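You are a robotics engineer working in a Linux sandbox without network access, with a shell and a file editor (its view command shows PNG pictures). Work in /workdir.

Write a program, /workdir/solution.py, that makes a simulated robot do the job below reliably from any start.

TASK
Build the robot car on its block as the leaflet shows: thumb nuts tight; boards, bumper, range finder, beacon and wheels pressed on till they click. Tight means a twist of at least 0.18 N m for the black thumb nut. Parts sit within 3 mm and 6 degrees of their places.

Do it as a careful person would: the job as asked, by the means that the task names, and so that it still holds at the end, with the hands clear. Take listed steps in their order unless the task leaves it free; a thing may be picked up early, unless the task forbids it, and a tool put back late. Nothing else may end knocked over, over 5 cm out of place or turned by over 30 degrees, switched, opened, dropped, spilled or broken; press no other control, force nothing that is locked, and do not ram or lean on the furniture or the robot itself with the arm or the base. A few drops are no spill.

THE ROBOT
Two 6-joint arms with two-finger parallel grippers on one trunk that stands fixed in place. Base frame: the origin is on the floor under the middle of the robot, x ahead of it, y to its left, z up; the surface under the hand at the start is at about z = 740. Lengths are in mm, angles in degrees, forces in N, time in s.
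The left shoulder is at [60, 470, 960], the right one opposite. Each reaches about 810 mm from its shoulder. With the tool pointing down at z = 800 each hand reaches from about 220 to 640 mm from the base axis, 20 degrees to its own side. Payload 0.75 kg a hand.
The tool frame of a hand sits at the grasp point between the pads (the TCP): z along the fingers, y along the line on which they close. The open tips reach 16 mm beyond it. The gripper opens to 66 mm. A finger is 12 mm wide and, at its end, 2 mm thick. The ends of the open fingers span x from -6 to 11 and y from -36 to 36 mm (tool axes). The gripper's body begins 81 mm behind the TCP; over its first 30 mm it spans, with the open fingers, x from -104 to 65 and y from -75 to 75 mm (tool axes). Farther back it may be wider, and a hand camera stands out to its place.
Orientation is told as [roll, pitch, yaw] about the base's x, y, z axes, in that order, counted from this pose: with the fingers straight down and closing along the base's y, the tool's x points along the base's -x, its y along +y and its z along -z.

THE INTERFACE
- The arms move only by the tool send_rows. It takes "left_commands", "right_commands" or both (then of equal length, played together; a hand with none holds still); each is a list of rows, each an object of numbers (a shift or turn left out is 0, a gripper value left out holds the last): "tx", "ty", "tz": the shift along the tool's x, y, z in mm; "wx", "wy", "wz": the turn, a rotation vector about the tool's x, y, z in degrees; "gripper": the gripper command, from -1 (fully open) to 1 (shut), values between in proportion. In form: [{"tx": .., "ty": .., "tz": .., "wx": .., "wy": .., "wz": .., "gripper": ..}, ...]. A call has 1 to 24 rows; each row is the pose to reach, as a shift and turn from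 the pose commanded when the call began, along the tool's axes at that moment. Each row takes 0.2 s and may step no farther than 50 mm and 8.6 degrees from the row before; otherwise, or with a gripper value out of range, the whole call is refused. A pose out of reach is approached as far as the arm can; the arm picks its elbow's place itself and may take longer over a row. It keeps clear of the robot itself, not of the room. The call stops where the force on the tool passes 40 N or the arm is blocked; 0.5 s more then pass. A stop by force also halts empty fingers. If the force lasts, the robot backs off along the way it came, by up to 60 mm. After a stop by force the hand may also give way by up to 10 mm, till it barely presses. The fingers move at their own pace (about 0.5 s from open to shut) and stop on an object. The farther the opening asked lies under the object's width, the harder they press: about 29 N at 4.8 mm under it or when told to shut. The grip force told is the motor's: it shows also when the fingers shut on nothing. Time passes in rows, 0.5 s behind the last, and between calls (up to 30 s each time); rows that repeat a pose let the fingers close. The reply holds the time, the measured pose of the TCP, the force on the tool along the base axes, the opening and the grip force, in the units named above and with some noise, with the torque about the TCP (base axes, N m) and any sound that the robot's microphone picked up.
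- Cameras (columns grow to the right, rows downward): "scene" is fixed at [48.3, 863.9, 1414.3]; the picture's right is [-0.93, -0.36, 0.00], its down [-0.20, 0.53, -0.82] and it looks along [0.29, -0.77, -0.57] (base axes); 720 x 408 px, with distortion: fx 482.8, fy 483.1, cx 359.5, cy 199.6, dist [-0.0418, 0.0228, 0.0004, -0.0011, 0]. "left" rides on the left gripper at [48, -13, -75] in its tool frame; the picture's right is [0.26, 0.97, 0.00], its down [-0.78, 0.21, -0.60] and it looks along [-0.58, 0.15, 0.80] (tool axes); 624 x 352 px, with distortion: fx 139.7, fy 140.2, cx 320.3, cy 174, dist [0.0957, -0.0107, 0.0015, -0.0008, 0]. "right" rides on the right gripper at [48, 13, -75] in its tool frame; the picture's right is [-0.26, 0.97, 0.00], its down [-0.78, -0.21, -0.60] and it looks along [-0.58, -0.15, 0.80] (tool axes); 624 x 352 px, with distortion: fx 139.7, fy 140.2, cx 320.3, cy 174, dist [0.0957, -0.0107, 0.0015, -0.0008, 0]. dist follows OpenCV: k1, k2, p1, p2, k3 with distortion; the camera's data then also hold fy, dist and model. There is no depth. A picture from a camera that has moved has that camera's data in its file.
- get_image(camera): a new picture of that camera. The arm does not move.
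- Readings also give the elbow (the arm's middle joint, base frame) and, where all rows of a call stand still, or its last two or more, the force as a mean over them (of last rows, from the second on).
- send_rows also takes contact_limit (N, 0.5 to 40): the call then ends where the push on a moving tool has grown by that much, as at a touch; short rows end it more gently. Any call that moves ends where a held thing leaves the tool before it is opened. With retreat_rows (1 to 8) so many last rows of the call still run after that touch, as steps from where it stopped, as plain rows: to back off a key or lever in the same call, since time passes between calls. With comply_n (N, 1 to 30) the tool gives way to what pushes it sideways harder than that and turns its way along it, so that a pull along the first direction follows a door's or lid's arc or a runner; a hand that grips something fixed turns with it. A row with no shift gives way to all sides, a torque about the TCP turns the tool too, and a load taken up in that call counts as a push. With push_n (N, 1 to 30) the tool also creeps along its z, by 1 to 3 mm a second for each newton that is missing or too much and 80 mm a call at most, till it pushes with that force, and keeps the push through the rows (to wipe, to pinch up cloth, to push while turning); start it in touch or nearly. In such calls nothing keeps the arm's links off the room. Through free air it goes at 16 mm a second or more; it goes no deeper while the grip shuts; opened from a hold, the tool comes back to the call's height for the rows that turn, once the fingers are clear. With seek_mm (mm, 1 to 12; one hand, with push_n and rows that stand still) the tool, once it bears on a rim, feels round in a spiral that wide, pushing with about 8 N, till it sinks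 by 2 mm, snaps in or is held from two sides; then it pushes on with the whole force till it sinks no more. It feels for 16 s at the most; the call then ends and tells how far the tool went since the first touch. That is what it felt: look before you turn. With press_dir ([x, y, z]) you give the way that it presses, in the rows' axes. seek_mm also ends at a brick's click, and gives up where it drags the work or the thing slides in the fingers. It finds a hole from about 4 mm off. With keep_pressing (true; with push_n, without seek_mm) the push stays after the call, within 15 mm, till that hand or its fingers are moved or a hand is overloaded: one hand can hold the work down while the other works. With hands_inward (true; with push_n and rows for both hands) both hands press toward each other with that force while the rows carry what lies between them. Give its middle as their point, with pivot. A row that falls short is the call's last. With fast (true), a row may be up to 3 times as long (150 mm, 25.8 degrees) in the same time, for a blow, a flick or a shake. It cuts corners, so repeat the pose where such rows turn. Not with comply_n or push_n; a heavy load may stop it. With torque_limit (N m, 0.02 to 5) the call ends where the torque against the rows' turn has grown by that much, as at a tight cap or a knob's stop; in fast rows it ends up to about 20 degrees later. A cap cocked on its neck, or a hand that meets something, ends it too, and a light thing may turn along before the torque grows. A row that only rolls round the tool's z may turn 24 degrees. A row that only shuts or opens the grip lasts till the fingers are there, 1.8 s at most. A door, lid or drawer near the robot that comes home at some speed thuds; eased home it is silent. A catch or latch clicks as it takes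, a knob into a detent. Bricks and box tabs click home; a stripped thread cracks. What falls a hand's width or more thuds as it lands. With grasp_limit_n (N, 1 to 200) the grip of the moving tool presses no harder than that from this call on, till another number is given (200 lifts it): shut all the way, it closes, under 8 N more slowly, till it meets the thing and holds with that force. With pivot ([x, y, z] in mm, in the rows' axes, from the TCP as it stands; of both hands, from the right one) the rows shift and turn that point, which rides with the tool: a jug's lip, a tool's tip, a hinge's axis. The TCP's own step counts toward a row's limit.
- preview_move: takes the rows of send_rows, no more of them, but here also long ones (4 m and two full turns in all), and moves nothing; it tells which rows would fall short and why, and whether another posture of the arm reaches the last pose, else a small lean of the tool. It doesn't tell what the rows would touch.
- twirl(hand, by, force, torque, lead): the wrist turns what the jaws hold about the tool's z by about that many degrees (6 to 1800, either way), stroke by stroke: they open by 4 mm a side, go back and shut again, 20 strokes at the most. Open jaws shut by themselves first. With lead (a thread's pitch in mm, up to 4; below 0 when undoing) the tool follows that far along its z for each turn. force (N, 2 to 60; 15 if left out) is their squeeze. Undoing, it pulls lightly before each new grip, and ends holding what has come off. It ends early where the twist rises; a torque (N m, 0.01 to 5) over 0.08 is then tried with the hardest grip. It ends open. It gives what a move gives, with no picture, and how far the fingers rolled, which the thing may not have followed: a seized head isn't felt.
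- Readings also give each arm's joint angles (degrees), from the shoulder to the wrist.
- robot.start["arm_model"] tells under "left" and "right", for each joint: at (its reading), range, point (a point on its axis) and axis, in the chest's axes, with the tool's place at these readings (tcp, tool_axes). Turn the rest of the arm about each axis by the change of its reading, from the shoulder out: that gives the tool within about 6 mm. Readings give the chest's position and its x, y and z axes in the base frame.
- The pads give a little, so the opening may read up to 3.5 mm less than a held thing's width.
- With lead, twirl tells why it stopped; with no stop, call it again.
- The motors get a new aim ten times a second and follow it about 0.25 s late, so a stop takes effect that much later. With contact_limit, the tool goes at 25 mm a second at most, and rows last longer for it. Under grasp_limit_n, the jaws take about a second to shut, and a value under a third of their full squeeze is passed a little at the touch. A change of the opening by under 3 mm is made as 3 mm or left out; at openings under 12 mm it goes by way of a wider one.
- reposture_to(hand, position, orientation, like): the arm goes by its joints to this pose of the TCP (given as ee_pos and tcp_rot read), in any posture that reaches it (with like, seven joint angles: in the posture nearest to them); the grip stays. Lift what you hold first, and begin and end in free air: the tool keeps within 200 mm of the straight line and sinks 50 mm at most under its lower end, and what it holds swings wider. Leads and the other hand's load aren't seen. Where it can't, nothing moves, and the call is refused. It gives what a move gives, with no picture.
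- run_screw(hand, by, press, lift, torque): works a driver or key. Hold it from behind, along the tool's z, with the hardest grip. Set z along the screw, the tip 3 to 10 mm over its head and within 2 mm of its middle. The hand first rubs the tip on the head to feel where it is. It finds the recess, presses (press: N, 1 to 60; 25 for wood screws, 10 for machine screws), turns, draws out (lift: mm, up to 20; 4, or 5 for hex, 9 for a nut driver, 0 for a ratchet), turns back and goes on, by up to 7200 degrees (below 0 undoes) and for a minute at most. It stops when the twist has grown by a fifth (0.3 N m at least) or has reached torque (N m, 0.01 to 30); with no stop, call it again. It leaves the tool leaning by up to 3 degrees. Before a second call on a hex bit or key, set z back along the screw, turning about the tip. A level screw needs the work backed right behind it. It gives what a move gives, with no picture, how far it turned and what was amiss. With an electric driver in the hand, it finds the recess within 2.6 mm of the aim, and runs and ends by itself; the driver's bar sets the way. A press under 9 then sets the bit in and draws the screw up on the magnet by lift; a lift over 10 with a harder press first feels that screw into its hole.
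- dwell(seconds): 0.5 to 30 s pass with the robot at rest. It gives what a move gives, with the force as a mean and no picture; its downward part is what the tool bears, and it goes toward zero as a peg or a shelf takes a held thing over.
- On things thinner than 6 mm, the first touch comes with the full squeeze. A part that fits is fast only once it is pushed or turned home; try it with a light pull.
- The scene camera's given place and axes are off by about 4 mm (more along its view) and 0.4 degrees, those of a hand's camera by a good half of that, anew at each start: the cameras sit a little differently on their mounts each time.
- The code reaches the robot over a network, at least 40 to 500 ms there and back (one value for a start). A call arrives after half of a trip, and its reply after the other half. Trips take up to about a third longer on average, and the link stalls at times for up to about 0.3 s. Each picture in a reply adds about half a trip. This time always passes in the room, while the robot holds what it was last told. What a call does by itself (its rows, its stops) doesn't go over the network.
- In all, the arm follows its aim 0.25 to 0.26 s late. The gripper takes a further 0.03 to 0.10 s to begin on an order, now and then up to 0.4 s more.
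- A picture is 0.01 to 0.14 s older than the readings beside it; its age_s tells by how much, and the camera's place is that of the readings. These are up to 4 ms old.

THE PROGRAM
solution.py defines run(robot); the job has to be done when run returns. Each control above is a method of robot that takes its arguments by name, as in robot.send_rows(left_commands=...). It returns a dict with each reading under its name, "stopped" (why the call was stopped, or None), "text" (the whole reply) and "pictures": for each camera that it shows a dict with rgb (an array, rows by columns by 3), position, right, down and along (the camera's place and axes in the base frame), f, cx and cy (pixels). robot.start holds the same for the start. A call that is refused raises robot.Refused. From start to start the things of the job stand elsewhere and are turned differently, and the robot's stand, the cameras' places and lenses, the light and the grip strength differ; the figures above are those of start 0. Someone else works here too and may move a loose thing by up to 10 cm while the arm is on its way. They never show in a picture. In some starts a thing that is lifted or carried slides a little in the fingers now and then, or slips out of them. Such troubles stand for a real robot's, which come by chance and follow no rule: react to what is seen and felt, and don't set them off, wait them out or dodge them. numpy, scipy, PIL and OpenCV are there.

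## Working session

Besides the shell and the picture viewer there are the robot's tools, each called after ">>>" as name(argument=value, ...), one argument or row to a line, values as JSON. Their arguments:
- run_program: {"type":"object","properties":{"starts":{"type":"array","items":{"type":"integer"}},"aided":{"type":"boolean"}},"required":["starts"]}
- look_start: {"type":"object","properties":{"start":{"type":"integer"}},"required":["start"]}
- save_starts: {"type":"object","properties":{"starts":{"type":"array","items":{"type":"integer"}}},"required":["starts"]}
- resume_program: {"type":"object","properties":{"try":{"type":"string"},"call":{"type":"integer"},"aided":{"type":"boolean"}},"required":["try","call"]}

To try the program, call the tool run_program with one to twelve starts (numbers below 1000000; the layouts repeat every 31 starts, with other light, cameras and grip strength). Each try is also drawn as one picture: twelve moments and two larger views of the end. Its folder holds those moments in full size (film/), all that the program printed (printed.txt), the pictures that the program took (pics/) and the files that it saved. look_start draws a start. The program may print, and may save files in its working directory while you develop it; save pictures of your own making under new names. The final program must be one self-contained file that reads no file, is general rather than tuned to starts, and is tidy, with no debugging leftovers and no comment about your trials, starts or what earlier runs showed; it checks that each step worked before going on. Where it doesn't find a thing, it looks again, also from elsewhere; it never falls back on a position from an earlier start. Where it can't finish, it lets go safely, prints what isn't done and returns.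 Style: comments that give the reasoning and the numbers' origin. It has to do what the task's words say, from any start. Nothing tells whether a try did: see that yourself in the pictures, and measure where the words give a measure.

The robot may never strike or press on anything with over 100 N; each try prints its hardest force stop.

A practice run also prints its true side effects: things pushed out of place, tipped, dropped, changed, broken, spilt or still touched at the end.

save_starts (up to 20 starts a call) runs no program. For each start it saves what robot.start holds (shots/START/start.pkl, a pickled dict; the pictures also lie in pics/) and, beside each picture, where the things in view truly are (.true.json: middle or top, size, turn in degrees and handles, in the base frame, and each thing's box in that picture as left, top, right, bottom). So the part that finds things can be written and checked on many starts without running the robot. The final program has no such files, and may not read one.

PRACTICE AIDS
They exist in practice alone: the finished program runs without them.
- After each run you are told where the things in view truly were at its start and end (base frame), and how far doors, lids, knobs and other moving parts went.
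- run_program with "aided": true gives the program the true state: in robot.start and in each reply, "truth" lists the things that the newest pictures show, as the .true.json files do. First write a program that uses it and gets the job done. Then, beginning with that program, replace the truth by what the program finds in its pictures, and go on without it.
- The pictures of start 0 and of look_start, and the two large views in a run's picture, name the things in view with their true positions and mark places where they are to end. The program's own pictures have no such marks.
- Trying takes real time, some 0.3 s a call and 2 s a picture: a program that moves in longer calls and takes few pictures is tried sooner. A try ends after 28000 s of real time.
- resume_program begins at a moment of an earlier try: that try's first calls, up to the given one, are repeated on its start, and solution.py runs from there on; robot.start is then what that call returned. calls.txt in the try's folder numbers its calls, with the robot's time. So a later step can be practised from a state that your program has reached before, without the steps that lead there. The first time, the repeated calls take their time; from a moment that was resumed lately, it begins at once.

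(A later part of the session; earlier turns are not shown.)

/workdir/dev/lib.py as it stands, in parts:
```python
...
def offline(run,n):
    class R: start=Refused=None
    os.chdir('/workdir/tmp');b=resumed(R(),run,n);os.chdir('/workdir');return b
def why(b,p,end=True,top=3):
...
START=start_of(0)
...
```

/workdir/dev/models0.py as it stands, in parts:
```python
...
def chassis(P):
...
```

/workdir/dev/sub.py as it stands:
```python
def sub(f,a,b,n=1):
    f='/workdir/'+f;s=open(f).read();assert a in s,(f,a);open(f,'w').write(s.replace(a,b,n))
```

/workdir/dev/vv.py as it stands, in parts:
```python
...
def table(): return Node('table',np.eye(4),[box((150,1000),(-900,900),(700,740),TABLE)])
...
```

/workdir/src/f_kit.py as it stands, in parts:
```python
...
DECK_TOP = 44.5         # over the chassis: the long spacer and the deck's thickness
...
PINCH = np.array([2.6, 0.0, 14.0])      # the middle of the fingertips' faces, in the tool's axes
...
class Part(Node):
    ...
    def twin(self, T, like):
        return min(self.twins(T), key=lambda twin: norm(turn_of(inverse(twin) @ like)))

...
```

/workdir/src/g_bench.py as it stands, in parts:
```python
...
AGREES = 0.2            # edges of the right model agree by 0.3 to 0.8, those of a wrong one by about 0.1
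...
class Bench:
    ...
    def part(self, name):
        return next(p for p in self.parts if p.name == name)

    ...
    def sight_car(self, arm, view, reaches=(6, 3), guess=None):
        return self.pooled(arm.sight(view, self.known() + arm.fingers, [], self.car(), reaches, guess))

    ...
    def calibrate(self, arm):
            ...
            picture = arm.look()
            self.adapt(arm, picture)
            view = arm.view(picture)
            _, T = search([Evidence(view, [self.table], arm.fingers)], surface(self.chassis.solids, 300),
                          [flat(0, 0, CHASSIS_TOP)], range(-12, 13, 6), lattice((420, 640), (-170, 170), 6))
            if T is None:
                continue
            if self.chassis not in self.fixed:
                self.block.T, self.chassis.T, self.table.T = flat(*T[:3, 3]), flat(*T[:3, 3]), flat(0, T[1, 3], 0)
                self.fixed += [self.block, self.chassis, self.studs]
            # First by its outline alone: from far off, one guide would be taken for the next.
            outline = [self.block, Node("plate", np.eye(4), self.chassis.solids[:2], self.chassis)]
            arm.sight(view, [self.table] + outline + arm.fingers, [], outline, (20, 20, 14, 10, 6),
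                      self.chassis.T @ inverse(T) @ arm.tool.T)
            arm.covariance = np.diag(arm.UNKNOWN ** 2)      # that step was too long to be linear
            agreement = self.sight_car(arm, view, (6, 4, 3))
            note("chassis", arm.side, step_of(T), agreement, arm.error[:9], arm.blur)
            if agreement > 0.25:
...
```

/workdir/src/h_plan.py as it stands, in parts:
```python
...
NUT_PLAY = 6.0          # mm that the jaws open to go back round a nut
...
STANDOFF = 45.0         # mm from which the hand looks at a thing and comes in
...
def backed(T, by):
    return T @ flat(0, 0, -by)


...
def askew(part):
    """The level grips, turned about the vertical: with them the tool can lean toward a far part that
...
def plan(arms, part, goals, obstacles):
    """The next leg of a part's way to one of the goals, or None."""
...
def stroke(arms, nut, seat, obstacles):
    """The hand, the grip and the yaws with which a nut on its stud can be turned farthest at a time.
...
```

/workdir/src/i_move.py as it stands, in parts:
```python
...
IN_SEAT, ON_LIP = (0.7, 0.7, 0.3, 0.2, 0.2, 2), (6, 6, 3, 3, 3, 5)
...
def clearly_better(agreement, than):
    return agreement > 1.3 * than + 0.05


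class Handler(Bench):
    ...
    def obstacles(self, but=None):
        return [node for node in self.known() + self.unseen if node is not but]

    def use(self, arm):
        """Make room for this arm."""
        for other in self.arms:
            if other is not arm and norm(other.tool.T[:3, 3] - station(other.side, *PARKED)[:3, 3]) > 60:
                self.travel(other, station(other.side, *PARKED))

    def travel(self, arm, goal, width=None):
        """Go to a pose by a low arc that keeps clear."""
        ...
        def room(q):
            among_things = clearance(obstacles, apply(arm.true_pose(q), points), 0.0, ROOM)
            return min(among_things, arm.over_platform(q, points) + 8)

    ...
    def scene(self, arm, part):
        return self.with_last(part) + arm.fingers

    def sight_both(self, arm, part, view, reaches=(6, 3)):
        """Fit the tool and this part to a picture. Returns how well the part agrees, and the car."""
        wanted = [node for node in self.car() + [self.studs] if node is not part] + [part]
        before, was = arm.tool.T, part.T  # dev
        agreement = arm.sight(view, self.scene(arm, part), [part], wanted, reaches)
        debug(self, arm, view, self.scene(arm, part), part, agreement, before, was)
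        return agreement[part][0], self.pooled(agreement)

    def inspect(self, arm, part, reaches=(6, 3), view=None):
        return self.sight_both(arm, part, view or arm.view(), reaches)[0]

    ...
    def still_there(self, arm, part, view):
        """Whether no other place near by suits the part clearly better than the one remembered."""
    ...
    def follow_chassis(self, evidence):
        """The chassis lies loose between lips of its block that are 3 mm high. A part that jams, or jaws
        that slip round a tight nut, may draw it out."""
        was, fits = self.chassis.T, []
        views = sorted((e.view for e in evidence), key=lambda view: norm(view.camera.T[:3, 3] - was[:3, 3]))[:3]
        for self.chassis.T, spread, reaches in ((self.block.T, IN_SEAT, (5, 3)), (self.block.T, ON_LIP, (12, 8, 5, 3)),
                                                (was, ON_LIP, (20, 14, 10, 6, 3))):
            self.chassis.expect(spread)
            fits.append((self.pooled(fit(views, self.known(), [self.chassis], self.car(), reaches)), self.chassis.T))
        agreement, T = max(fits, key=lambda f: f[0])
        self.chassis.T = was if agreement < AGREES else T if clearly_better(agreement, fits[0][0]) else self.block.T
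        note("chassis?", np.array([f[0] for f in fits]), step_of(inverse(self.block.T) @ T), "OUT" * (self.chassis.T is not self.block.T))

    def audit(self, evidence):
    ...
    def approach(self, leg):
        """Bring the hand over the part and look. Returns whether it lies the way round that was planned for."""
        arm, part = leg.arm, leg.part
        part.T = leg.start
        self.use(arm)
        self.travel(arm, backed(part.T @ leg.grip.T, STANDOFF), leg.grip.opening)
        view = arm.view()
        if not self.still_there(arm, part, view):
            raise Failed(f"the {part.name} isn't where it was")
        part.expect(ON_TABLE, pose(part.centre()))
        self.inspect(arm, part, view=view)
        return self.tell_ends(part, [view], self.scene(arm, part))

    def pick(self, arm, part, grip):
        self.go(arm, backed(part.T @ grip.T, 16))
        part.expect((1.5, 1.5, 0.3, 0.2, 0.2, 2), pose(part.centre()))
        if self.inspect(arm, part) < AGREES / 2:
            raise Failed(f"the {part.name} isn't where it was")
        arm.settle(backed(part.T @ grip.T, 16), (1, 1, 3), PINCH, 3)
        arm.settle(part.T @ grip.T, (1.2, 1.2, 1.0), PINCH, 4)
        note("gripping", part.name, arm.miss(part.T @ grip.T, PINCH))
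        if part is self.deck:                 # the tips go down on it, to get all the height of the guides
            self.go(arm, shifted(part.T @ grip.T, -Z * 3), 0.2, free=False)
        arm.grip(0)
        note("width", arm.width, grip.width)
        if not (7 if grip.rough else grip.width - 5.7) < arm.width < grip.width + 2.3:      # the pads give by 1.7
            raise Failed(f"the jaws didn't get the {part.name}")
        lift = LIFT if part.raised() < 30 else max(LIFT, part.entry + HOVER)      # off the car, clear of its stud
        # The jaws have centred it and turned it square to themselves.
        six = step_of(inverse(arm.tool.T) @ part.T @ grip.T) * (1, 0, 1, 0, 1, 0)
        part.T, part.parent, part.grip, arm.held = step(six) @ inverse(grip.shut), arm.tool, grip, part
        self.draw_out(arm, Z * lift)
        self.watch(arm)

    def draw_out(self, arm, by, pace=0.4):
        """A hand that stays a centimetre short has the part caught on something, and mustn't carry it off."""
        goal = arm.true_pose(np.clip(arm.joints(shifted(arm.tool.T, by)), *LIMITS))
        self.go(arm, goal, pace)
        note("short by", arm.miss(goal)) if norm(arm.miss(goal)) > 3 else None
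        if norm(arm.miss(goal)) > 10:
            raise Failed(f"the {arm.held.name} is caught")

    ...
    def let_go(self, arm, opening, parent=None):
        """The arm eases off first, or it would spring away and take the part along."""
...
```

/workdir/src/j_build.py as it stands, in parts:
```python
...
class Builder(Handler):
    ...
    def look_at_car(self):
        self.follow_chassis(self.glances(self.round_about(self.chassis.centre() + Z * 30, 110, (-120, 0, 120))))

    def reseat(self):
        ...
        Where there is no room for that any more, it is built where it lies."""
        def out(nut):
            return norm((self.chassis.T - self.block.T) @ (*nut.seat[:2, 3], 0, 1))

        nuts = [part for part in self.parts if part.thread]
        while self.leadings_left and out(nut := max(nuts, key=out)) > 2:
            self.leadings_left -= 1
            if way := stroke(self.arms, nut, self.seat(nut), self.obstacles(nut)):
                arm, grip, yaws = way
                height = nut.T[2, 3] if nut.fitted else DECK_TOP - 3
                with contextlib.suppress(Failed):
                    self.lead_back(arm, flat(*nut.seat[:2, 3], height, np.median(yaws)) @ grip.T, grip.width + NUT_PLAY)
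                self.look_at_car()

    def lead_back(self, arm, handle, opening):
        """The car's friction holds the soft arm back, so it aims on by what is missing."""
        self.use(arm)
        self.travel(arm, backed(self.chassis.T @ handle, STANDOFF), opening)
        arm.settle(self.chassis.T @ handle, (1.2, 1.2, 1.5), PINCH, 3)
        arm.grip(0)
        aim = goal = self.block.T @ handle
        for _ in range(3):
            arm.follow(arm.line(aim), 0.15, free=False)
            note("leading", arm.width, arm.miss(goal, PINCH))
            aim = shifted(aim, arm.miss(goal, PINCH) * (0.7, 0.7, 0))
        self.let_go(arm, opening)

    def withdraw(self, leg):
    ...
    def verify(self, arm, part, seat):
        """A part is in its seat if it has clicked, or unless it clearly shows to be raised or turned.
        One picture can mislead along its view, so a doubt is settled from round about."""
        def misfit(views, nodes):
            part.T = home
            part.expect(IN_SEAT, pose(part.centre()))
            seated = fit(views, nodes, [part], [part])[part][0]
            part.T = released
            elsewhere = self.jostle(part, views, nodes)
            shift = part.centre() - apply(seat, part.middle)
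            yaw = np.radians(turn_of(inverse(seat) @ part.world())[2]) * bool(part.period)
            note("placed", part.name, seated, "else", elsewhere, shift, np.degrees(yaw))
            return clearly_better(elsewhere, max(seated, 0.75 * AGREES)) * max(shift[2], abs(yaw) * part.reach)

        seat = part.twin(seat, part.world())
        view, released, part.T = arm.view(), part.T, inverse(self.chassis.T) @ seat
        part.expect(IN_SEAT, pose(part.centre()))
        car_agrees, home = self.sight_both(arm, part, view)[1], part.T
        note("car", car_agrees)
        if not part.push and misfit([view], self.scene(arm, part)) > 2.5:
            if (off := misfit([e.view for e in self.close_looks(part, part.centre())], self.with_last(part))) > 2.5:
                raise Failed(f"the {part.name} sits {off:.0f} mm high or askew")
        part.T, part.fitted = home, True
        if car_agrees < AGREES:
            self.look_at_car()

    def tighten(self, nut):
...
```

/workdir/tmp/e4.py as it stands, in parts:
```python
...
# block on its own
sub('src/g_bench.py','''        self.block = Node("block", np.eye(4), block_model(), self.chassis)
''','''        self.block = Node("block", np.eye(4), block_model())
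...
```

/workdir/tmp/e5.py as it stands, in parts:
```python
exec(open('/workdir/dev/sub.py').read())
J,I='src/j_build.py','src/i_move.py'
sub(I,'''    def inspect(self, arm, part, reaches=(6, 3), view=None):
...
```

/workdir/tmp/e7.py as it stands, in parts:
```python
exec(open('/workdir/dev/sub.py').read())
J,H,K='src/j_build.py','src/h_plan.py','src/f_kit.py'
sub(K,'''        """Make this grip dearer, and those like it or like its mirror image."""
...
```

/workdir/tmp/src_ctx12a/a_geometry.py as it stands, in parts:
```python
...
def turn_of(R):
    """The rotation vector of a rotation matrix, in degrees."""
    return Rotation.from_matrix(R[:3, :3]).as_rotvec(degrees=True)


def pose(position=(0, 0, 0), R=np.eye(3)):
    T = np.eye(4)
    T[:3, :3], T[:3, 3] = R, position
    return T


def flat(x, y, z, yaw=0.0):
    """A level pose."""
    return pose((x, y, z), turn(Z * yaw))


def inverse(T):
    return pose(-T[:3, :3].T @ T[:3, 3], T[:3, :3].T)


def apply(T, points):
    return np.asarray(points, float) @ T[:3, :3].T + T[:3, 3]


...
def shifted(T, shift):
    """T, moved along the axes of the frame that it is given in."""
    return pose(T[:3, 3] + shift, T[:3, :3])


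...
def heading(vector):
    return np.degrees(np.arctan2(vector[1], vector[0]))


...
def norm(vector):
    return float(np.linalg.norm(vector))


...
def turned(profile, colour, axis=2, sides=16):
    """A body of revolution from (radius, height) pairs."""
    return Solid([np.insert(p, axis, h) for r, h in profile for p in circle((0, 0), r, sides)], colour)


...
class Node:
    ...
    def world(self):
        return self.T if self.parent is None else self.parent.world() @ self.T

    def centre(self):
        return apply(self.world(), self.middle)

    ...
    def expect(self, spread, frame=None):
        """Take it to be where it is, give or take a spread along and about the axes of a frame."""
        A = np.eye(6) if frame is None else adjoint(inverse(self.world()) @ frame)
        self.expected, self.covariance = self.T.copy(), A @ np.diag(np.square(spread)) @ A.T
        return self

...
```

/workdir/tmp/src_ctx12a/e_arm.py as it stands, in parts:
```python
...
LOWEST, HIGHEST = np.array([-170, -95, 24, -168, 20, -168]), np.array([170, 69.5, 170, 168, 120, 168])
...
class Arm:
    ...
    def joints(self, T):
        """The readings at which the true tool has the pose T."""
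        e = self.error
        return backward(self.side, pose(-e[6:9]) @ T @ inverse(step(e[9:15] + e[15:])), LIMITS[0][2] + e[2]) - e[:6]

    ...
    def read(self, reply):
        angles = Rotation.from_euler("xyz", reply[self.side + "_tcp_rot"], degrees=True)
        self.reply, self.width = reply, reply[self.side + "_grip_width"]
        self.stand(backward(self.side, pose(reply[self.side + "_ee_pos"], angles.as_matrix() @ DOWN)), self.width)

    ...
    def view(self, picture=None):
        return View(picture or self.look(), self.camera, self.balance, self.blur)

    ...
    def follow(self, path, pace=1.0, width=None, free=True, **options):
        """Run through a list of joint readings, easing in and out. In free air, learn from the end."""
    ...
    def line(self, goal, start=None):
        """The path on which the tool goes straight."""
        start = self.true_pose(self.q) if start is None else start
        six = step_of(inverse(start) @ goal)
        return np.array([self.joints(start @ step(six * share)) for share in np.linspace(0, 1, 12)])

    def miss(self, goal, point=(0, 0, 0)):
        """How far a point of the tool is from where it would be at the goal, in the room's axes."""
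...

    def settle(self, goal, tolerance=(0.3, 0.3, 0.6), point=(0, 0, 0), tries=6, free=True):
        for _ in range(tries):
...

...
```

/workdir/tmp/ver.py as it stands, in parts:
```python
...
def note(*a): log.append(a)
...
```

```bash
cd /workdir && cat > tmp/e8.py <<'E'
exec(open('/workdir/dev/sub.py').read())
J,H,K,I='src/j_build.py','src/h_plan.py','src/f_kit.py','src/i_move.py'
sub(I,'''        if norm(arm.miss(goal)) > 10:
''','''        if arm.miss(goal) @ by > 10 * norm(by):
''')
sub(I,'''        view = arm.view()
        if not self.still_there(arm, part, view):
''','''        view = arm.view()
        if leg.grip.room < 0:                 # in its nook the part is hidden, but it has just been looked for
            self.sight_car(arm, view)
            return True
        if not self.still_there(arm, part, view):
''')
sub(I,'''        if self.inspect(arm, part) < AGREES / 2:
''','''        if self.inspect(arm, part) < AGREES / 2 and grip.room > 0:
''')
sub(I,'''        agreement, T = max(fits, key=lambda f: f[0])
        self.chassis.T = was if agreement < AGREES else T if clearly_better(agreement, fits[0][0]) else self.block.T
''','''        agreement, T = max(fits, key=lambda f: f[0])
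        out = np.abs(apply(T, self.studs.corners) - apply(self.block.T, self.studs.corners)).max() > 2
        self.chassis.T = was if agreement < AGREES else T if out else self.block.T
''')
sub(J,'''        def out(nut):
            return norm((self.chassis.T - self.block.T) @ (*nut.seat[:2, 3], 0, 1))

        nuts = [part for part in self.parts if part.thread]
        while self.leadings_left and out(nut := max(nuts, key=out)) > 2:
            self.leadings_left -= 1
            if way := stroke(self.arms, nut, self.seat(nut), self.obstacles(nut)):
                arm, grip, yaws = way
                height = nut.T[2, 3] if nut.fitted else DECK_TOP - 3
                with contextlib.suppress(Failed):
                    self.lead_back(arm, flat(*nut.seat[:2, 3], height, np.median(yaws)) @ grip.T, grip.width + NUT_PLAY)
                self.look_at_car()

    def lead_back(self, arm, handle, opening):
        """The car's friction holds the soft arm back, so it aims on by what is missing."""
        self.use(arm)
        self.travel(arm, backed(self.chassis.T @ handle, STANDOFF), opening)
        arm.settle(self.chassis.T @ handle, (1.2, 1.2, 1.5), PINCH, 3)
        arm.grip(0)
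        aim = goal = self.block.T @ handle
        for _ in range(3):
            arm.follow(arm.line(aim), 0.15, free=False)
            note("leading", arm.width, arm.miss(goal, PINCH))
            aim = shifted(aim, arm.miss(goal, PINCH) * (0.7, 0.7, 0))
        self.let_go(arm, opening)
''','''        def back(nut):
            return ((self.block.T - self.chassis.T) @ (*nut.seat[:2, 3], 0, 1))[:3] * (1, 1, 0)

        while self.leadings_left and self.chassis.T is not self.block.T:
            nut = max((part for part in self.parts if part.thread), key=lambda part: norm(back(part)))
            self.leadings_left -= 1
            if way := stroke(self.arms, nut, self.seat(nut), self.obstacles(nut)):
                arm, grip, yaws = way
                handle = flat(*nut.seat[:2, 3], nut.T[2, 3] if nut.fitted else DECK_TOP - 3, np.median(yaws)) @ grip.T
                with contextlib.suppress(Failed):
                    self.lead(arm, self.chassis.T @ handle, grip.width + NUT_PLAY, back(nut))
                self.look_at_car()

    def lead(self, arm, handle, opening, by):
        """Pull 3 mm farther than that, against the other lip. The car's friction holds the soft arm back,
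        so it aims on by what is missing."""
        self.use(arm)
        self.travel(arm, backed(handle, STANDOFF), opening)
        arm.settle(handle, (1.2, 1.2, 1.5), PINCH, 3)
        arm.grip(0)
        aim = goal = shifted(handle, by * (1 + 3 / norm(by)))
        for _ in range(3):
            arm.follow(arm.line(aim), 0.15, free=False)
            note("leading", by, arm.width, arm.miss(goal, PINCH))
            aim = shifted(aim, arm.miss(goal, PINCH) * (0.7, 0.7, 0))
        self.let_go(arm, opening)
''')
sub(J,'''            shift = part.centre() - apply(seat, part.middle)
            yaw = np.radians(turn_of(inverse(seat) @ part.world())[2]) * bool(part.period)
''','''            shift = apply(part.T, part.middle) - apply(seat, part.middle)
            yaw = np.radians(turn_of(inverse(seat) @ part.T)[2]) * bool(part.period)
''')
sub(J,'''            return clearly_better(elsewhere, max(seated, 0.75 * AGREES)) * max(shift[2], abs(yaw) * part.reach)

        seat = part.twin(seat, part.world())
        view, released, part.T = arm.view(), part.T, inverse(self.chassis.T) @ seat
        part.expect(IN_SEAT, pose(part.centre()))
        car_agrees, home = self.sight_both(arm, part, view)[1], part.T
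        note("car", car_agrees)
        if not part.push and misfit([view], self.scene(arm, part)) > 2.5:
''','''            off = max(shift[2], norm(shift) / 2, abs(yaw) * part.reach)
            return off * clearly_better(elsewhere, max(seated, 0.75 * AGREES))

        seat = inverse(self.chassis.T) @ part.twin(seat, part.world())
        view, released, part.T = arm.view(), part.T, seat
        part.expect(IN_SEAT, pose(part.centre()))
        car_agrees, home = self.sight_both(arm, part, view)[1], part.T
        note("car", car_agrees)
        if moved := car_agrees < 1.3 * AGREES:
            self.look_at_car()
        if not part.push and (moved or misfit([view], self.scene(arm, part)) > 2.5):
''')
sub(J,'''        if car_agrees < AGREES:
            self.look_at_car()
''','')
sub(J,'''unless it clearly shows to be raised or turned.''','''unless it clearly shows to be somewhere else.''')
sub('src/g_bench.py','''                self.block.T, self.chassis.T, self.table.T = flat(*T[:3, 3]), flat(*T[:3, 3]), flat(0, T[1, 3], 0)
''','''                self.block.T = self.chassis.T = flat(*T[:3, 3])
                self.table.T = flat(0, T[1, 3], 0)
''')
E
python tmp/e8.py; grep -n "block.T" src/*.py | cut -c1-150; grep -h "^placed" runs/06[1-5]*/notes.txt | awk '{print}' | python3 -c "
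import sys,re,numpy as np
for l in sys.stdin:
    m=re.match(r'placed (.*) ([\d.]+) else ([\d.]+) \[(.*)\] (\S+)',l);s=np.array(m[4].split(),float)
    if float(m[3])>1.3*max(float(m[2]),.15)+.05: print(l.strip())"
```

```text
src/g_bench.py:106:                self.block.T = self.chassis.T = flat(*T[:3, 3])
src/g_bench.py:122:            self.block.T = self.chassis.T = shifted(self.chassis.T, -arm.error[6:9] * (1, 1, 0))
src/i_move.py:197:        for self.chassis.T, spread, reaches in ((self.block.T, IN_SEAT, (5, 3)), (self.block.T, ON_LIP, (12, 8, 5, 3)),
src/i_move.py:202:        out = np.abs(apply(T, self.studs.corners) - apply(self.block.T, self.studs.corners)).max() > 2
src/i_move.py:203:        self.chassis.T = was if agreement < AGREES else T if out else self.block.T
src/i_move.py:204:        note("chassis?", np.array([f[0] for f in fits]), step_of(inverse(self.block.T) @ T), "OUT" * (self.chassis.T is not self.blo
src/j_build.py:97:            return ((self.block.T - self.chassis.T) @ (*nut.seat[:2, 3], 0, 1))[:3] * (1, 1, 0)
src/j_build.py:99:        while self.leadings_left and self.chassis.T is not self.block.T:
placed short spacer 0.10 else 0.40 [0.35 8.32 4.06] -0.00
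placed battery 0.43 else 0.63 [ 2.54  0.44 -1.78] -1.45
placed front nut 0.08 else 0.66 [-0.42 -6.39  0.74] -0.00
placed rear nut 0.05 else 0.62 [-0.65  4.69 -6.66] -0.00
placed long spacer 0.23 else 0.37 [ 0.6   0.3  11.17] -0.00
placed front nut 0.06 else 0.48 [ 1.88 10.12 -1.5 ] -0.00
placed rear nut 0.06 else 0.38 [ 1.26 -9.47 -0.71] 0.00
```

```bash
cd /workdir && python - <<'E'
exec(open('/workdir/dev/sub.py').read())
sub('src/j_build.py','while self.leadings_left and self.chassis.T is not self.block.T:','while self.leadings_left and not np.allclose(self.chassis.T, self.block.T):')
E
cat tmp/inj2.py tmp/full.py > tmp/inj2f.py; python dev/build.py tmp/inj2f.py
```

```text
2781 lines
```

>>> run_program(
  starts=[37,53,40,41,42],
)

```text
start 37: the program ran to its end; ended at 397 s after 125 calls; force stops 0; side effects: none; picture: runs/066_start37/film.png
truly, at the start (base frame, mm): drive motor middle [662.0, 201.0, 751.0], turned -172.0 degrees; drive motor middle [607.0, -60.0, 751.0], turned -3.0 degrees; motor clamp middle [504.0, 213.0, 749.0], turned -55.0 degrees; cell pack middle [517.0, 329.0, 755.0], turned 46.0 degrees; short spacer middle [515.0, -46.0, 746.0], turned -110.0 degrees; long spacer middle [378.0, 178.0, 760.0], turned 81.0 degrees; car deck middle [512.0, -326.0, 771.0], turned -90.0 degrees; purple battery middle [571.0, 187.0, 763.0], turned -92.0 degrees; kit wheel middle [615.0, 270.0, 773.0], turned 101.0 degrees; kit wheel middle [703.0, -163.0, 773.0], turned 93.0 degrees; driver board middle [570.0, 401.0, 755.0], turned 93.0 degrees; bumper middle [653.0, 139.0, 750.0], turned 6.0 degrees; black thumb nut middle [416.0, -60.0, 747.0], turned 28.0 degrees; black thumb nut middle [427.0, 258.0, 747.0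], turned -111.0 degrees; kit breadboard middle [353.0, 82.0, 745.0], turned -45.0 degrees; controller board middle [509.0, -150.0, 750.0], turned -152.0 degrees
truly, at the end (base frame, mm): drive motor middle [621.0, 95.0, 795.0], turned 148.0 degrees; drive motor middle [696.0, -71.0, 751.0], turned -2.0 degrees; motor clamp middle [504.0, 213.0, 749.0], turned -55.0 degrees; cell pack middle [517.0, 329.0, 755.0], turned 46.0 degrees; short spacer middle [515.0, -46.0, 746.0], turned -110.0 degrees; long spacer middle [378.0, 178.0, 760.0], turned 81.0 degrees; car deck middle [512.0, -326.0, 771.0], turned -90.0 degrees; purple battery middle [571.0, 187.0, 763.0], turned -92.0 degrees; kit wheel middle [615.0, 270.0, 773.0], turned 101.0 degrees; kit wheel middle [703.0, -163.0, 773.0], turned 93.0 degrees; driver board middle [570.0, 401.0, 755.0], turned 93.0 degrees; bumper middle [653.0, 139.0, 750.0], turned 6.0 degrees; black thumb nut middle [416.0, -60.0, 747.0], turned 28.0 degrees; black thumb nut middle [427.0, 258.0, 747.0], turned -111.0 degrees; kit breadboard middle [353.0, 82.0, 745.0], turned -45.0 degrees; controller board middle [509.0, -150.0, 750.0], turned -152.0 degrees
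Trouble: the right motor isn't where it was.
Trouble: no hand has the reach and the room for the right motor.
Trouble: no hand has the reach and the room for the right motor.
Trouble: no hand has the reach and the room for the right motor.
Stopped: the right motor couldn't be fitted.
Not done: right motor, cell pack, motor clamp, bumper, driver board, long spacer, short spacer, deck, front nut, rear nut, controller board, breadboard, battery, beacon, range finder, left wheel, right wheel.

start 53: the program ran to its end; ended at 1365 s after 466 calls; force stops 2, the hardest at 40 N; side effects: none; picture: runs/066_start53/film.png
truly, at the start (base frame, mm): drive motor middle [530.0, 115.0, 751.0], turned 179.0 degrees; drive motor middle [563.0, -133.0, 751.0], turned 12.0 degrees; motor clamp middle [357.0, 139.0, 749.0], turned -8.0 degrees; cell pack middle [406.0, 318.0, 755.0], turned 121.0 degrees; short spacer middle [664.0, 228.0, 746.0], turned 141.0 degrees; long spacer middle [678.0, 294.0, 760.0], turned -2.0 degrees; car deck middle [589.0, -403.0, 771.0], turned -98.0 degrees; purple battery middle [447.0, 125.0, 763.0], turned -39.0 degrees; kit wheel middle [539.0, 211.0, 773.0], turned 51.0 degrees; kit wheel middle [621.0, -197.0, 773.0], turned 84.0 degrees; driver board middle [428.0, 437.0, 755.0], turned 45.0 degrees; bumper middle [288.0, -14.0, 750.0], turned -141.0 degrees; black thumb nut middle [416.0, -311.0, 747.0], turned 159.0 degrees; black thumb nut middle [655.0, -66.0, 747.0], turned 67.0 degrees; kit breadboard middle [461.0, -159.0, 745.0], turned -97.0 degrees; controller board middle [492.0, -261.0, 750.0], turned 171.0 degrees
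truly, at the end (base frame, mm): drive motor middle [569.0, 45.0, 795.0], turned 178.0 degrees; drive motor middle [569.0, -46.0, 795.0], turned 11.0 degrees; motor clamp middle [586.0, -1.0, 810.0], turned 96.0 degrees; cell pack middle [516.0, 0.0, 799.0], turned -91.0 degrees; short spacer middle [615.0, 1.0, 790.0], turned 126.0 degrees; long spacer middle [437.0, 1.0, 804.0], turned -9.0 degrees; car deck middle [589.0, -403.0, 771.0], turned -98.0 degrees; purple battery middle [447.0, 125.0, 763.0], turned -39.0 degrees; kit wheel middle [539.0, 211.0, 773.0], turned 51.0 degrees; kit wheel middle [621.0, -197.0, 773.0], turned 84.0 degrees; driver board middle [470.0, 0.0, 799.0], turned -89.0 degrees; bumper middle [407.0, 0.0, 794.0], turned -91.0 degrees; black thumb nut middle [416.0, -311.0, 747.0], turned 159.0 degrees; black thumb nut middle [655.0, -66.0, 747.0], turned 67.0 degrees; kit breadboard middle [536.0, -156.0, 745.0], turned -98.0 degrees; controller board middle [492.0, -261.0, 750.0], turned 171.0 degrees
Trouble: the short spacer fell out of the jaws.
Trouble: the left arm was stopped (stopped in row 7 (left hand): the force on the tool passed its limit at 40 N (the readings are from after the stop); the commanded pose is now the measured one).
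Trouble: no hand has the reach and the room for the short spacer.
Trouble: the jaws didn't get the short spacer.
Trouble: the right arm was stopped (stopped in row 7 (right hand): the force on the tool passed its limit at 40 N (the readings are from after the stop); the commanded pose is now the measured one).
Trouble: the jaws didn't get the short spacer.
Stopped: the short spacer couldn't be fitted.
Not done: short spacer, deck, front nut, rear nut, controller board, breadboard, battery, beacon, range finder, left wheel, right wheel.

start 40: the program ran to its end; ended at 2041 s after 896 calls; force stops 0; side effects: none; picture: runs/066_start40/film.png
truly, at the start (base frame, mm): drive motor middle [598.0, 165.0, 751.0], turned 142.0 degrees; drive motor middle [589.0, -86.0, 751.0], turned -2.0 degrees; motor clamp middle [585.0, 382.0, 749.0], turned -129.0 degrees; cell pack middle [381.0, 471.0, 755.0], turned 33.0 degrees; short spacer middle [413.0, -67.0, 746.0], turned 175.0 degrees; long spacer middle [349.0, 116.0, 760.0], turned 130.0 degrees; car deck middle [402.0, -341.0, 771.0], turned -57.0 degrees; purple battery middle [468.0, 471.0, 763.0], turned -15.0 degrees; kit wheel middle [566.0, 264.0, 773.0], turned 128.0 degrees; kit wheel middle [494.0, -80.0, 773.0], turned 64.0 degrees; driver board middle [292.0, 216.0, 755.0], turned 140.0 degrees; bumper middle [348.0, 355.0, 750.0], turned 40.0 degrees; black thumb nut middle [729.0, -244.0, 747.0], turned -45.0 degrees; black thumb nut middle [582.0, -249.0, 747.0], turned 24.0 degrees; kit breadboard middle [476.0, 259.0, 745.0], turned 78.0 degrees; controller board middle [472.0, -174.0, 750.0], turned 23.0 degrees
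truly, at the end (base frame, mm): drive motor middle [569.0, 95.0, 795.0], turned 16.0 degrees; drive motor middle [569.0, 5.0, 795.0], turned 169.0 degrees; motor clamp middle [587.0, 50.0, 809.0], turned 90.0 degrees; cell pack middle [517.0, 51.0, 799.0], turned 90.0 degrees; car deck middle [511.0, 50.0, 834.0], turned -90.0 degrees; purple battery middle [613.0, 51.0, 850.0], turned -89.0 degrees; kit wheel middle [591.0, 119.0, 795.0], turned 180.0 degrees; kit wheel middle [591.0, -20.0, 795.0], turned 0.0 degrees; driver board middle [471.0, 50.0, 799.0], turned -89.0 degrees; bumper middle [408.0, 51.0, 794.0], turned -91.0 degrees; black thumb nut middle [587.0, 50.0, 834.0], turned 164.0 degrees; black thumb nut middle [437.0, 50.0, 835.0], turned -80.0 degrees; kit breadboard middle [476.0, 50.0, 832.0], turned -90.0 degrees; controller board middle [539.0, 49.0, 837.0], turned -91.0 degrees; range finder middle [408.0, 50.0, 842.0], turned -90.0 degrees; beacon middle [437.0, 20.0, 844.0], turned 179.0 degrees
The front nut took a twist of 0.36 N m.
Trouble: the rear nut isn't where it was.
The rear nut took a twist of 0.27 N m.
The car is built.

start 41: the program ran to its end; ended at 2065 s after 843 calls; force stops 0; side effects: none; picture: runs/066_start41/film.png
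truly, at the start (base frame, mm): drive motor middle [598.0, 105.0, 751.0], turned -176.0 degrees; drive motor middle [581.0, -185.0, 751.0], turned 3.0 degrees; motor clamp middle [387.0, 74.0, 749.0], turned 40.0 degrees; cell pack middle [399.0, 169.0, 755.0], turned 107.0 degrees; short spacer middle [284.0, -37.0, 746.0], turned 51.0 degrees; long spacer middle [603.0, 36.0, 760.0], turned -45.0 degrees; car deck middle [471.0, -443.0, 771.0], turned -69.0 degrees; purple battery middle [448.0, 319.0, 763.0], turned 16.0 degrees; kit wheel middle [494.0, 72.0, 773.0], turned 56.0 degrees; kit wheel middle [615.0, -250.0, 773.0], turned 89.0 degrees; driver board middle [276.0, 200.0, 755.0], turned 112.0 degrees; bumper middle [609.0, 191.0, 750.0], turned -147.0 degrees; black thumb nut middle [622.0, -130.0, 747.0], turned 38.0 degrees; black thumb nut middle [365.0, -154.0, 747.0], turned 4.0 degrees; kit breadboard middle [660.0, -367.0, 745.0], turned 99.0 degrees; controller board middle [501.0, -295.0, 750.0], turned -92.0 degrees
truly, at the end (base frame, mm): drive motor middle [570.0, -5.0, 795.0], turned 15.0 degrees; drive motor middle [569.0, -95.0, 795.0], turned 165.0 degrees; motor clamp middle [587.0, -50.0, 809.0], turned 90.0 degrees; cell pack middle [517.0, -50.0, 799.0], turned 90.0 degrees; car deck middle [512.0, -49.0, 834.0], turned -90.0 degrees; purple battery middle [613.0, -48.0, 850.0], turned -90.0 degrees; kit wheel middle [591.0, 20.0, 795.0], turned -180.0 degrees; kit wheel middle [591.0, -119.0, 795.0], turned 1.0 degrees; driver board middle [471.0, -49.0, 799.0], turned -90.0 degrees; bumper middle [408.0, -49.0, 794.0], turned -89.0 degrees; black thumb nut middle [437.0, -49.0, 835.0], turned -86.0 degrees; black thumb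 nut middle [587.0, -49.0, 834.0], turned -57.0 degrees; kit breadboard middle [476.0, -49.0, 832.0], turned -90.0 degrees; controller board middle [539.0, -50.0, 837.0], turned -90.0 degrees; range finder middle [408.0, -50.0, 842.0], turned -90.0 degrees; beacon middle [437.0, -80.0, 844.0], turned 177.0 degrees
Trouble: the cell pack isn't where it was.
The front nut took a twist of 0.27 N m.
The rear nut took a twist of 0.28 N m.
The car is built.

start 42: the program ran to its end; ended at 2131 s after 986 calls; force stops 0; side effects: none; picture: runs/066_start42/film.png
truly, at the start (base frame, mm): drive motor middle [631.0, 76.0, 751.0], turned 174.0 degrees; drive motor middle [569.0, -180.0, 751.0], turned 5.0 degrees; motor clamp middle [275.0, 123.0, 749.0], turned -54.0 degrees; cell pack middle [626.0, 305.0, 755.0], turned -75.0 degrees; short spacer middle [567.0, 44.0, 746.0], turned 168.0 degrees; long spacer middle [365.0, -171.0, 760.0], turned -41.0 degrees; car deck middle [529.0, -452.0, 771.0], turned -78.0 degrees; purple battery middle [690.0, 174.0, 763.0], turned -121.0 degrees; kit wheel middle [616.0, 145.0, 773.0], turned 121.0 degrees; kit wheel middle [597.0, -243.0, 773.0], turned 81.0 degrees; driver board middle [262.0, 22.0, 755.0], turned -79.0 degrees; bumper middle [488.0, 180.0, 750.0], turned -34.0 degrees; black thumb nut middle [334.0, 23.0, 747.0], turned 4.0 degrees; black thumb nut middle [469.0, -210.0, 747.0], turned 6.0 degrees; kit breadboard middle [391.0, 107.0, 745.0], turned 109.0 degrees; controller board middle [496.0, -289.0, 750.0], turned 60.0 degrees
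truly, at the end (base frame, mm): drive motor middle [570.0, -4.0, 795.0], turned 6.0 degrees; drive motor middle [570.0, -94.0, 795.0], turned 160.0 degrees; motor clamp middle [587.0, -50.0, 809.0], turned -95.0 degrees; cell pack middle [517.0, -50.0, 799.0], turned -90.0 degrees; car deck middle [512.0, -49.0, 834.0], turned -90.0 degrees; purple battery middle [614.0, -48.0, 850.0], turned 91.0 degrees; kit wheel middle [592.0, 20.0, 795.0], turned 0.0 degrees; kit wheel middle [591.0, -119.0, 795.0], turned 0.0 degrees; driver board middle [471.0, -50.0, 799.0], turned -90.0 degrees; bumper middle [408.0, -50.0, 794.0], turned -91.0 degrees; black thumb nut middle [587.0, -49.0, 834.0], turned -94.0 degrees; black thumb nut middle [437.0, -50.0, 835.0], turned -33.0 degrees; kit breadboard middle [476.0, -50.0, 832.0], turned -89.0 degrees; controller board middle [539.0, -50.0, 837.0], turned -90.0 degrees; range finder middle [408.0, -50.0, 842.0], turned -90.0 degrees; beacon middle [437.0, -80.0, 844.0], turned -43.0 degrees
The front nut took a twist of 0.27 N m.
The rear nut took a twist of 0.35 N m.
Trouble: the range finder doesn't show where it should be in the jaws.
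The car is built.
```

```bash
cd /workdir; grep -vE "^examine|^find" runs/066_start53/notes.txt | sed -n '/^DROP/,$p' | cut -c1-130 | head -36; grep -vE "^examine|^find" runs/066_start42/notes.txt | sed -n '/^leg motor clamp/,/checkpoint/p' | cut -c1-130 | tail -14; grep -h "^placed motor clamp" runs/06*/notes.txt | awk '{printf "%s ",$NF}'
```

```text
DROP
TROUBLE the short spacer fell out of the jaws
chassis? [0.34 0.34 0.34] [-0.01  0.1  -0.09 -0.01 -0.    0.1 ] 
lies short spacer True 0.66 [613.  -6. 791.] [ 0. -0.  1.] 43.98
leg short spacer left 8.47 False lean [42, 42] [-1.67  0.    9.36] slant 0 ROUGH
TROUBLE the left arm was stopped (stopped in row 7 (left hand): the force on the tool passed its limit at 40 N (the readings are f
chassis? [0.32 0.32 0.32] [ 0.01 -0.06  0.01  0.18 -0.15 -0.06] 
lies short spacer True 0.67 [614.  -7. 791.] [ 0. -0.  1.] 44.33
TROUBLE no hand has the reach and the room for the short spacer
chassis? [0.32 0.32 0.32] [ 0.01 -0.07  0.02  0.25 -0.18 -0.09] 
lies short spacer True 0.67 [614.  -6. 791.] [0. 0. 1.] 44.17
leg short spacer left 10.81 False lean [36, 36] [0.  0.  7.5] slant 0 ROUGH
  #339 see 0.36/34 motor 0.06 tool [-0.1 -0.3 -0.2 0.0 -0.0 0.0] part [0.1 0.3 0.0 -0.0 -0.0 -0.0]
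gripping short spacer [ -8.55  -3.65 -11.9 ]
width 0.00 15.60
TROUBLE the jaws didn't get the short spacer
chassis? [0.3 0.3 0.3] [ 0.02 -0.11  0.02  0.18 -0.1  -0.14] 
STRAYED breadboard 0.00 122
lies short spacer True 0.70 [614.  -5. 790.] [ 0.01 -0.    1.  ] 43.64
chassis? [0.38 0.38 0.38] [ 0.06 -0.04 -0.13  0.37 -0.08 -0.06] 
votes 208.81
lies breadboard True 1.87 [ 534. -161.  745.] [0. 0. 1.] -0.37
leg short spacer right 10.72 False lean [42, 42] [0.  0.  7.5] slant 0 ROUGH
TROUBLE the right arm was stopped (stopped in row 7 (right hand): the force on the tool passed its limit at 40 N (the readings are
chassis? [0.3 0.3 0.3] [ 0.04  0.06 -0.05  0.05  0.03  0.01] 
lies short spacer True 0.65 [614.  -5. 791.] [0.01 0.   1.  ] 44.05
leg short spacer left 13.08 False lean [35, 36] [0.  0.  7.5] slant 0 ROUGH
  #450 see 0.30/34 motor 0.06 tool [-0.2 -0.2 -0.0 0.0 -0.0 0.0] part [0.0 -0.6 0.0 0.0 0.0 -0.0]
gripping short spacer [ -7.19  -2.97 -12.  ]
width 0.00 15.60
TROUBLE the jaws didn't get the short spacer
FAILED the short spacer couldn't be fitted 
  #117 see 0.32/150 block 0.00 tool [-0.1 -0.0 -0.1 -0.0 -0.0 -0.0] part [-0.1 0.3 -0.1 -0.0 -0.0 0.1]
  #119 see 0.28/152 block 0.00 tool [-0.1 -0.0 -0.2 -0.0 -0.0 -0.0] part [0.0 0.4 -0.1 -0.0 -0.0 -0.1]
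gripping motor clamp [-0.66 -0.18  0.19]
width 21.10 22.40
  #126 see 0.27/152 block 0.00 tool [0.0 0.0 0.0 0.0 0.0 0.0] part [0.1 0.3 -0.3 -1.7 0.0 0.2]
  #128 see 0.24/155 cell  0.58 tool [0.1 -0.1 0.4 0.1 -0.0 0.3] part [-0.0 -0.0 -0.1 -0.3 -0.0 0.1]
  #130 see 0.22/156 cell  0.59 tool [0.4 -0.1 0.2 0.0 -0.0 -0.0] part [-0.0 -0.0 -0.0 -0.1 -0.0 -0.0]
peck [0 0 0] [ 2.25  1.81 41.81]
peck [0 0 0] [-1.19 -2.27 27.58]
lowered 1.71
  #139 see 0.43/122 chass 0.37 tool [-0.2 -0.7 0.4 0.1 -0.0 0.0] part [-0.1 -0.0 -0.0 0.0 -0.0 -0.5]
car 0.40
placed motor clamp 0.47 else 0.46 [ 0.23  0.2  -0.15] -0.79
== checkpoint 139 motor clamp
0.06 0.50 -0.19 0.36 -0.12 -0.07 -0.33 -0.47 0.62 0.08 0.24 -0.31 0.06 -0.04 0.32 -0.56 0.27 0.31 -0.08 -0.94 -0.14 -0.07 0.04 -0.79 -0.77 
```

```bash
cd /workdir && grep -E "^lies|^leg" runs/066_start37/notes.txt | tail -3; ls runs/066_start37/st*.pkl | sed 's/.*st//' | sort -n | tail -1; cat > tmp/t.py <<'E'
exec(open('/workdir/dev/lib.py').read())
b=offline('066_start37',int(re.findall(r'checkpoint (\d+)',open('runs/066_start37/notes.txt').read())[-1]))
p=b.part('right motor');print(p.T[:3,3],heading(p.T[:3,0]),p.centre())
p.T=shifted(p.T,(89,-11,0));print(p.centre())
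why(b,p,False,4)
g0=p.grips;p.grips=askew(p);why(b,p,False,6);p.grips=g0
t=time.time()
for obs,n in ((b.obstacles(p),'all'),([o for o in b.obstacles(p) if o not in b.parts or o.fitted],'fixed'),([b.table],'table')):
    l=plan(b.arms,p,[],obs);print(n,l and (l.arm.side,l.cost,l.grip.rough),time.time()-t)
E
python tmp/t.py
```

```text
lies right motor True 1.16 [695. -73. 751.] [-0.  0.  1.] 0.15
lies right motor True 1.17 [695. -73. 751.] [-0.  0.  1.] 0.07
lies right motor True 1.17 [695. -73. 751.] [-0.  0.  1.] 0.01
66.pkl
[605.95 -57.69 739.95] -4.71989883050084 [605.68 -61.48 750.75]
[694.68 -72.48 750.75]
  right motor start right 0 
  right motor start left 0 
  right motor start right 0 
  right motor start left 0 
all None 3.449948787689209
fixed None 6.985832929611206
table None 10.416940927505493
```

```bash
cd /workdir && cat > tmp/t.py <<'E'
exec(open('/workdir/dev/lib.py').read())
b=offline('066_start37',int(re.findall(r'checkpoint (\d+)',open('runs/066_start37/notes.txt').read())[-1]))
p=b.part('right motor');p.T=shifted(p.T,(89,-11,0));a=b.arms[0];print(a.error[:9])
G=askew(p);print(len(G),len(p.grips))
tools=p.T@np.array([g.T for g in G]);q=a.joints(tools);room=np.minimum(q-LOWEST,HIGHEST-q).min(1)
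for k in np.argsort(-room)[:8]: print(q[k],room[k],apply(G[k].T,PINCH),np.degrees(np.arccos(-tools[k][2,2])),heading(tools[k][:3,2]))
print(json.dumps([(j['at'],j['range']) for j in START.start['arm_model']['right']['joints']]) if 'joints' in START.start['arm_model']['right'] else START.start['arm_model']['right'].keys())
E
python tmp/t.py; grep -vE "^examine|^find" runs/066_start42/notes.txt | sed -n '/^leg short spacer/,/checkpoint.*deck/p' | cut -c1-130 | tail -44
```

```text
[-0.12 -0.17  0.    0.24 -0.69  2.57 -4.14 -0.95  0.46]
2592 4440
[ 31.81  68.59  44.26  17.73  21.06 -25.3 ] 0.9050984657235404 [-27.   -0.   14.5] 48.004309590569406 40.27508777795334
[  35.76   68.22   45.87  -22.46   20.75 -154.65] 0.7457481548248133 [-27.   -0.   14.5] 48.00430959056939 25.275087777953335
[  38.87   68.88   55.92 -116.66   21.43  121.02] 0.6210698598205227 [-27.   -0.   14.5] 66.14458693050734 18.714797154386027
[ 35.88  68.9   43.63 -22.62  22.16  25.37] 0.6036510638557644 [-27.   -0.   14.5] 48.00430959056939 25.275087777953335
[ 28.68  68.83  57.16 121.16  20.56  49.38] 0.5635429814753969 [-27.    0.   14.5] 66.14331409044738 46.840511763146814
[  38.73   69.01   56.73 -119.09   21.24  -56.46] 0.48602537628899256 [-27.    0.   14.5] 66.14458693050734 18.714797154386027
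[ 31.57  68.13  46.06  20.2   20.33 152.06] 0.33137975175568 [-27.    0.   14.5] 48.004309590569406 40.27508777795334
[  35.76   69.17   45.34  -22.91   20.36 -154.18] 0.3310963979625683 [-27.   -0.    7.5] 48.00430959056939 25.275087777953335
dict_keys(['at', 'range', 'point', 'axis', 'slides', 'tcp', 'tool_axes'])
gripping short spacer [-0.44 -0.51 -0.09]
width 14.80 15.60
  #256 see 0.42/51 bumpe 0.40 tool [-0.0 -0.3 0.0 0.0 -0.0 -0.1] part [0.7 0.1 0.5 0.0 0.3 -0.0]
  #258 see 0.47/54 motor 0.33 tool [-0.4 -0.5 0.6 0.0 -0.0 0.0] part [-0.0 0.0 -0.0 0.0 -0.2 -0.0]
  #260 see 0.49/52 motor 0.30 tool [-0.1 -0.2 0.1 -0.0 -0.0 -0.0] part [-0.0 0.0 -0.0 0.0 -0.2 -0.0]
peck [0 0 0] [ 1.71  1.93 29.91]
peck [0 0 0] [ 0.56  0.22 25.96]
lowered 22.76
peck [1.02 0.59 0.  ] [ 2.05 -0.42 26.94]
SLID short spacer 0.34 [0.68 0.38] [ 0.18 -0.18  1.5  -0.   16.97  0.01] 13.90
  #271 see 0.69/40 motor 0.25 tool [-0.1 1.4 -0.2 -0.1 -0.0 0.1] part [-0.0 -0.0 -0.0 -0.0 0.1 0.0]
peck [-1.02 -0.59  0.  ] [ 0.6  -7.29 23.47]
lowered 3.09
  #278 see 0.05/31 cell  0.07 tool [0.5 0.3 -0.1 -0.0 0.0 -0.0] part [-0.0 0.0 -0.0 -0.0 0.0 0.0]
car 0.05
chassis? [0.19 0.38 0.38] [ 0.35 -8.9   1.55 -0.15 -1.47 -5.07] OUT
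placed short spacer 0.26 else 0.07 [  4.46 -11.27  10.75] -0.00
== checkpoint 294 short spacer
leading [-0.03 15.52 -0.  ] 4.90 [-10.42  14.54  -2.21]
leading [-0.03 15.52 -0.  ] 4.90 [-11.08  14.    -2.39]
leading [-0.03 15.52 -0.  ] 4.90 [-1.37  1.88 -1.53]
chassis? [0.28 0.39 0.39] [ 1.48 -6.07  2.61 -2.99 -1.44  3.62] OUT
leading [-1.66 10.86 -0.  ] 4.80 [-1.19  2.38  1.34]
leading [-1.66 10.86 -0.  ] 4.80 [-1.19  2.18  1.44]
leading [-1.66 10.86 -0.  ] 4.80 [-1.16  2.02  1.32]
chassis? [0.35 0.35 0.35] [ 0.32  0.52 -0.05 -0.36 -0.38  0.14] 
leg deck right 5.81 True lean [0, 0] [-102.55  -13.2     7.7 ] slant 0 
there? deck 0.73 else 0.17 5.55 0.21
  #329 see 0.72/493 block 0.28 tool [-0.0 0.3 0.1 -0.0 0.1 -0.1] part [-0.4 0.1 -0.1 -0.0 -0.0 0.1]
  #331 see 0.65/613 block 0.33 tool [-0.0 0.1 0.0 -0.0 -0.0 -0.0] part [-0.1 0.0 0.0 -0.0 0.0 0.0]
gripping deck [-0.6   0.94  0.  ]
width 21.80 22.10
  #338 see 0.53/704 block 0.37 tool [0.0 0.1 0.0 -0.0 0.0 -0.0] part [-0.1 -1.0 0.1 0.3 0.0 -0.2]
  #340 see 0.58/667 chass 0.40 tool [0.3 0.1 -0.3 0.0 0.0 0.0] part [-0.0 0.1 -0.2 -0.5 0.0 -0.1]
  #342 see 0.57/672 chass 0.37 tool [0.1 0.1 -0.1 0.0 -0.0 0.0] part [0.0 0.0 -0.0 -0.0 0.0 -0.0]
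peck [0 0 0] [-0.99 -0.08  6.61]
  #344 see 0.57/675 chass 0.37 tool [-0.0 0.1 -0.1 0.0 -0.0 0.0] part [0.0 0.0 -0.1 -0.1 -0.0 -0.0]
hole -75 [-76.12  -0.05   6.55]
  #347 see 0.57/671 chass 0.40 tool [0.1 0.0 -0.0 -0.0 -0.0 0.0] part [-0.1 -0.1 0.1 -0.1 0.0 -0.0]
hole 75 [73.57 -0.43 10.69]
  #352 see 0.68/472 chass 0.39 tool [0.2 0.2 -0.1 -0.0 -0.0 0.0] part [-0.3 0.6 -0.1 -0.0 0.0 -0.3]
car 0.37
placed deck 0.68 else 0.68 [-0.28  0.63 -0.19] -0.24
== checkpoint 352 deck
```

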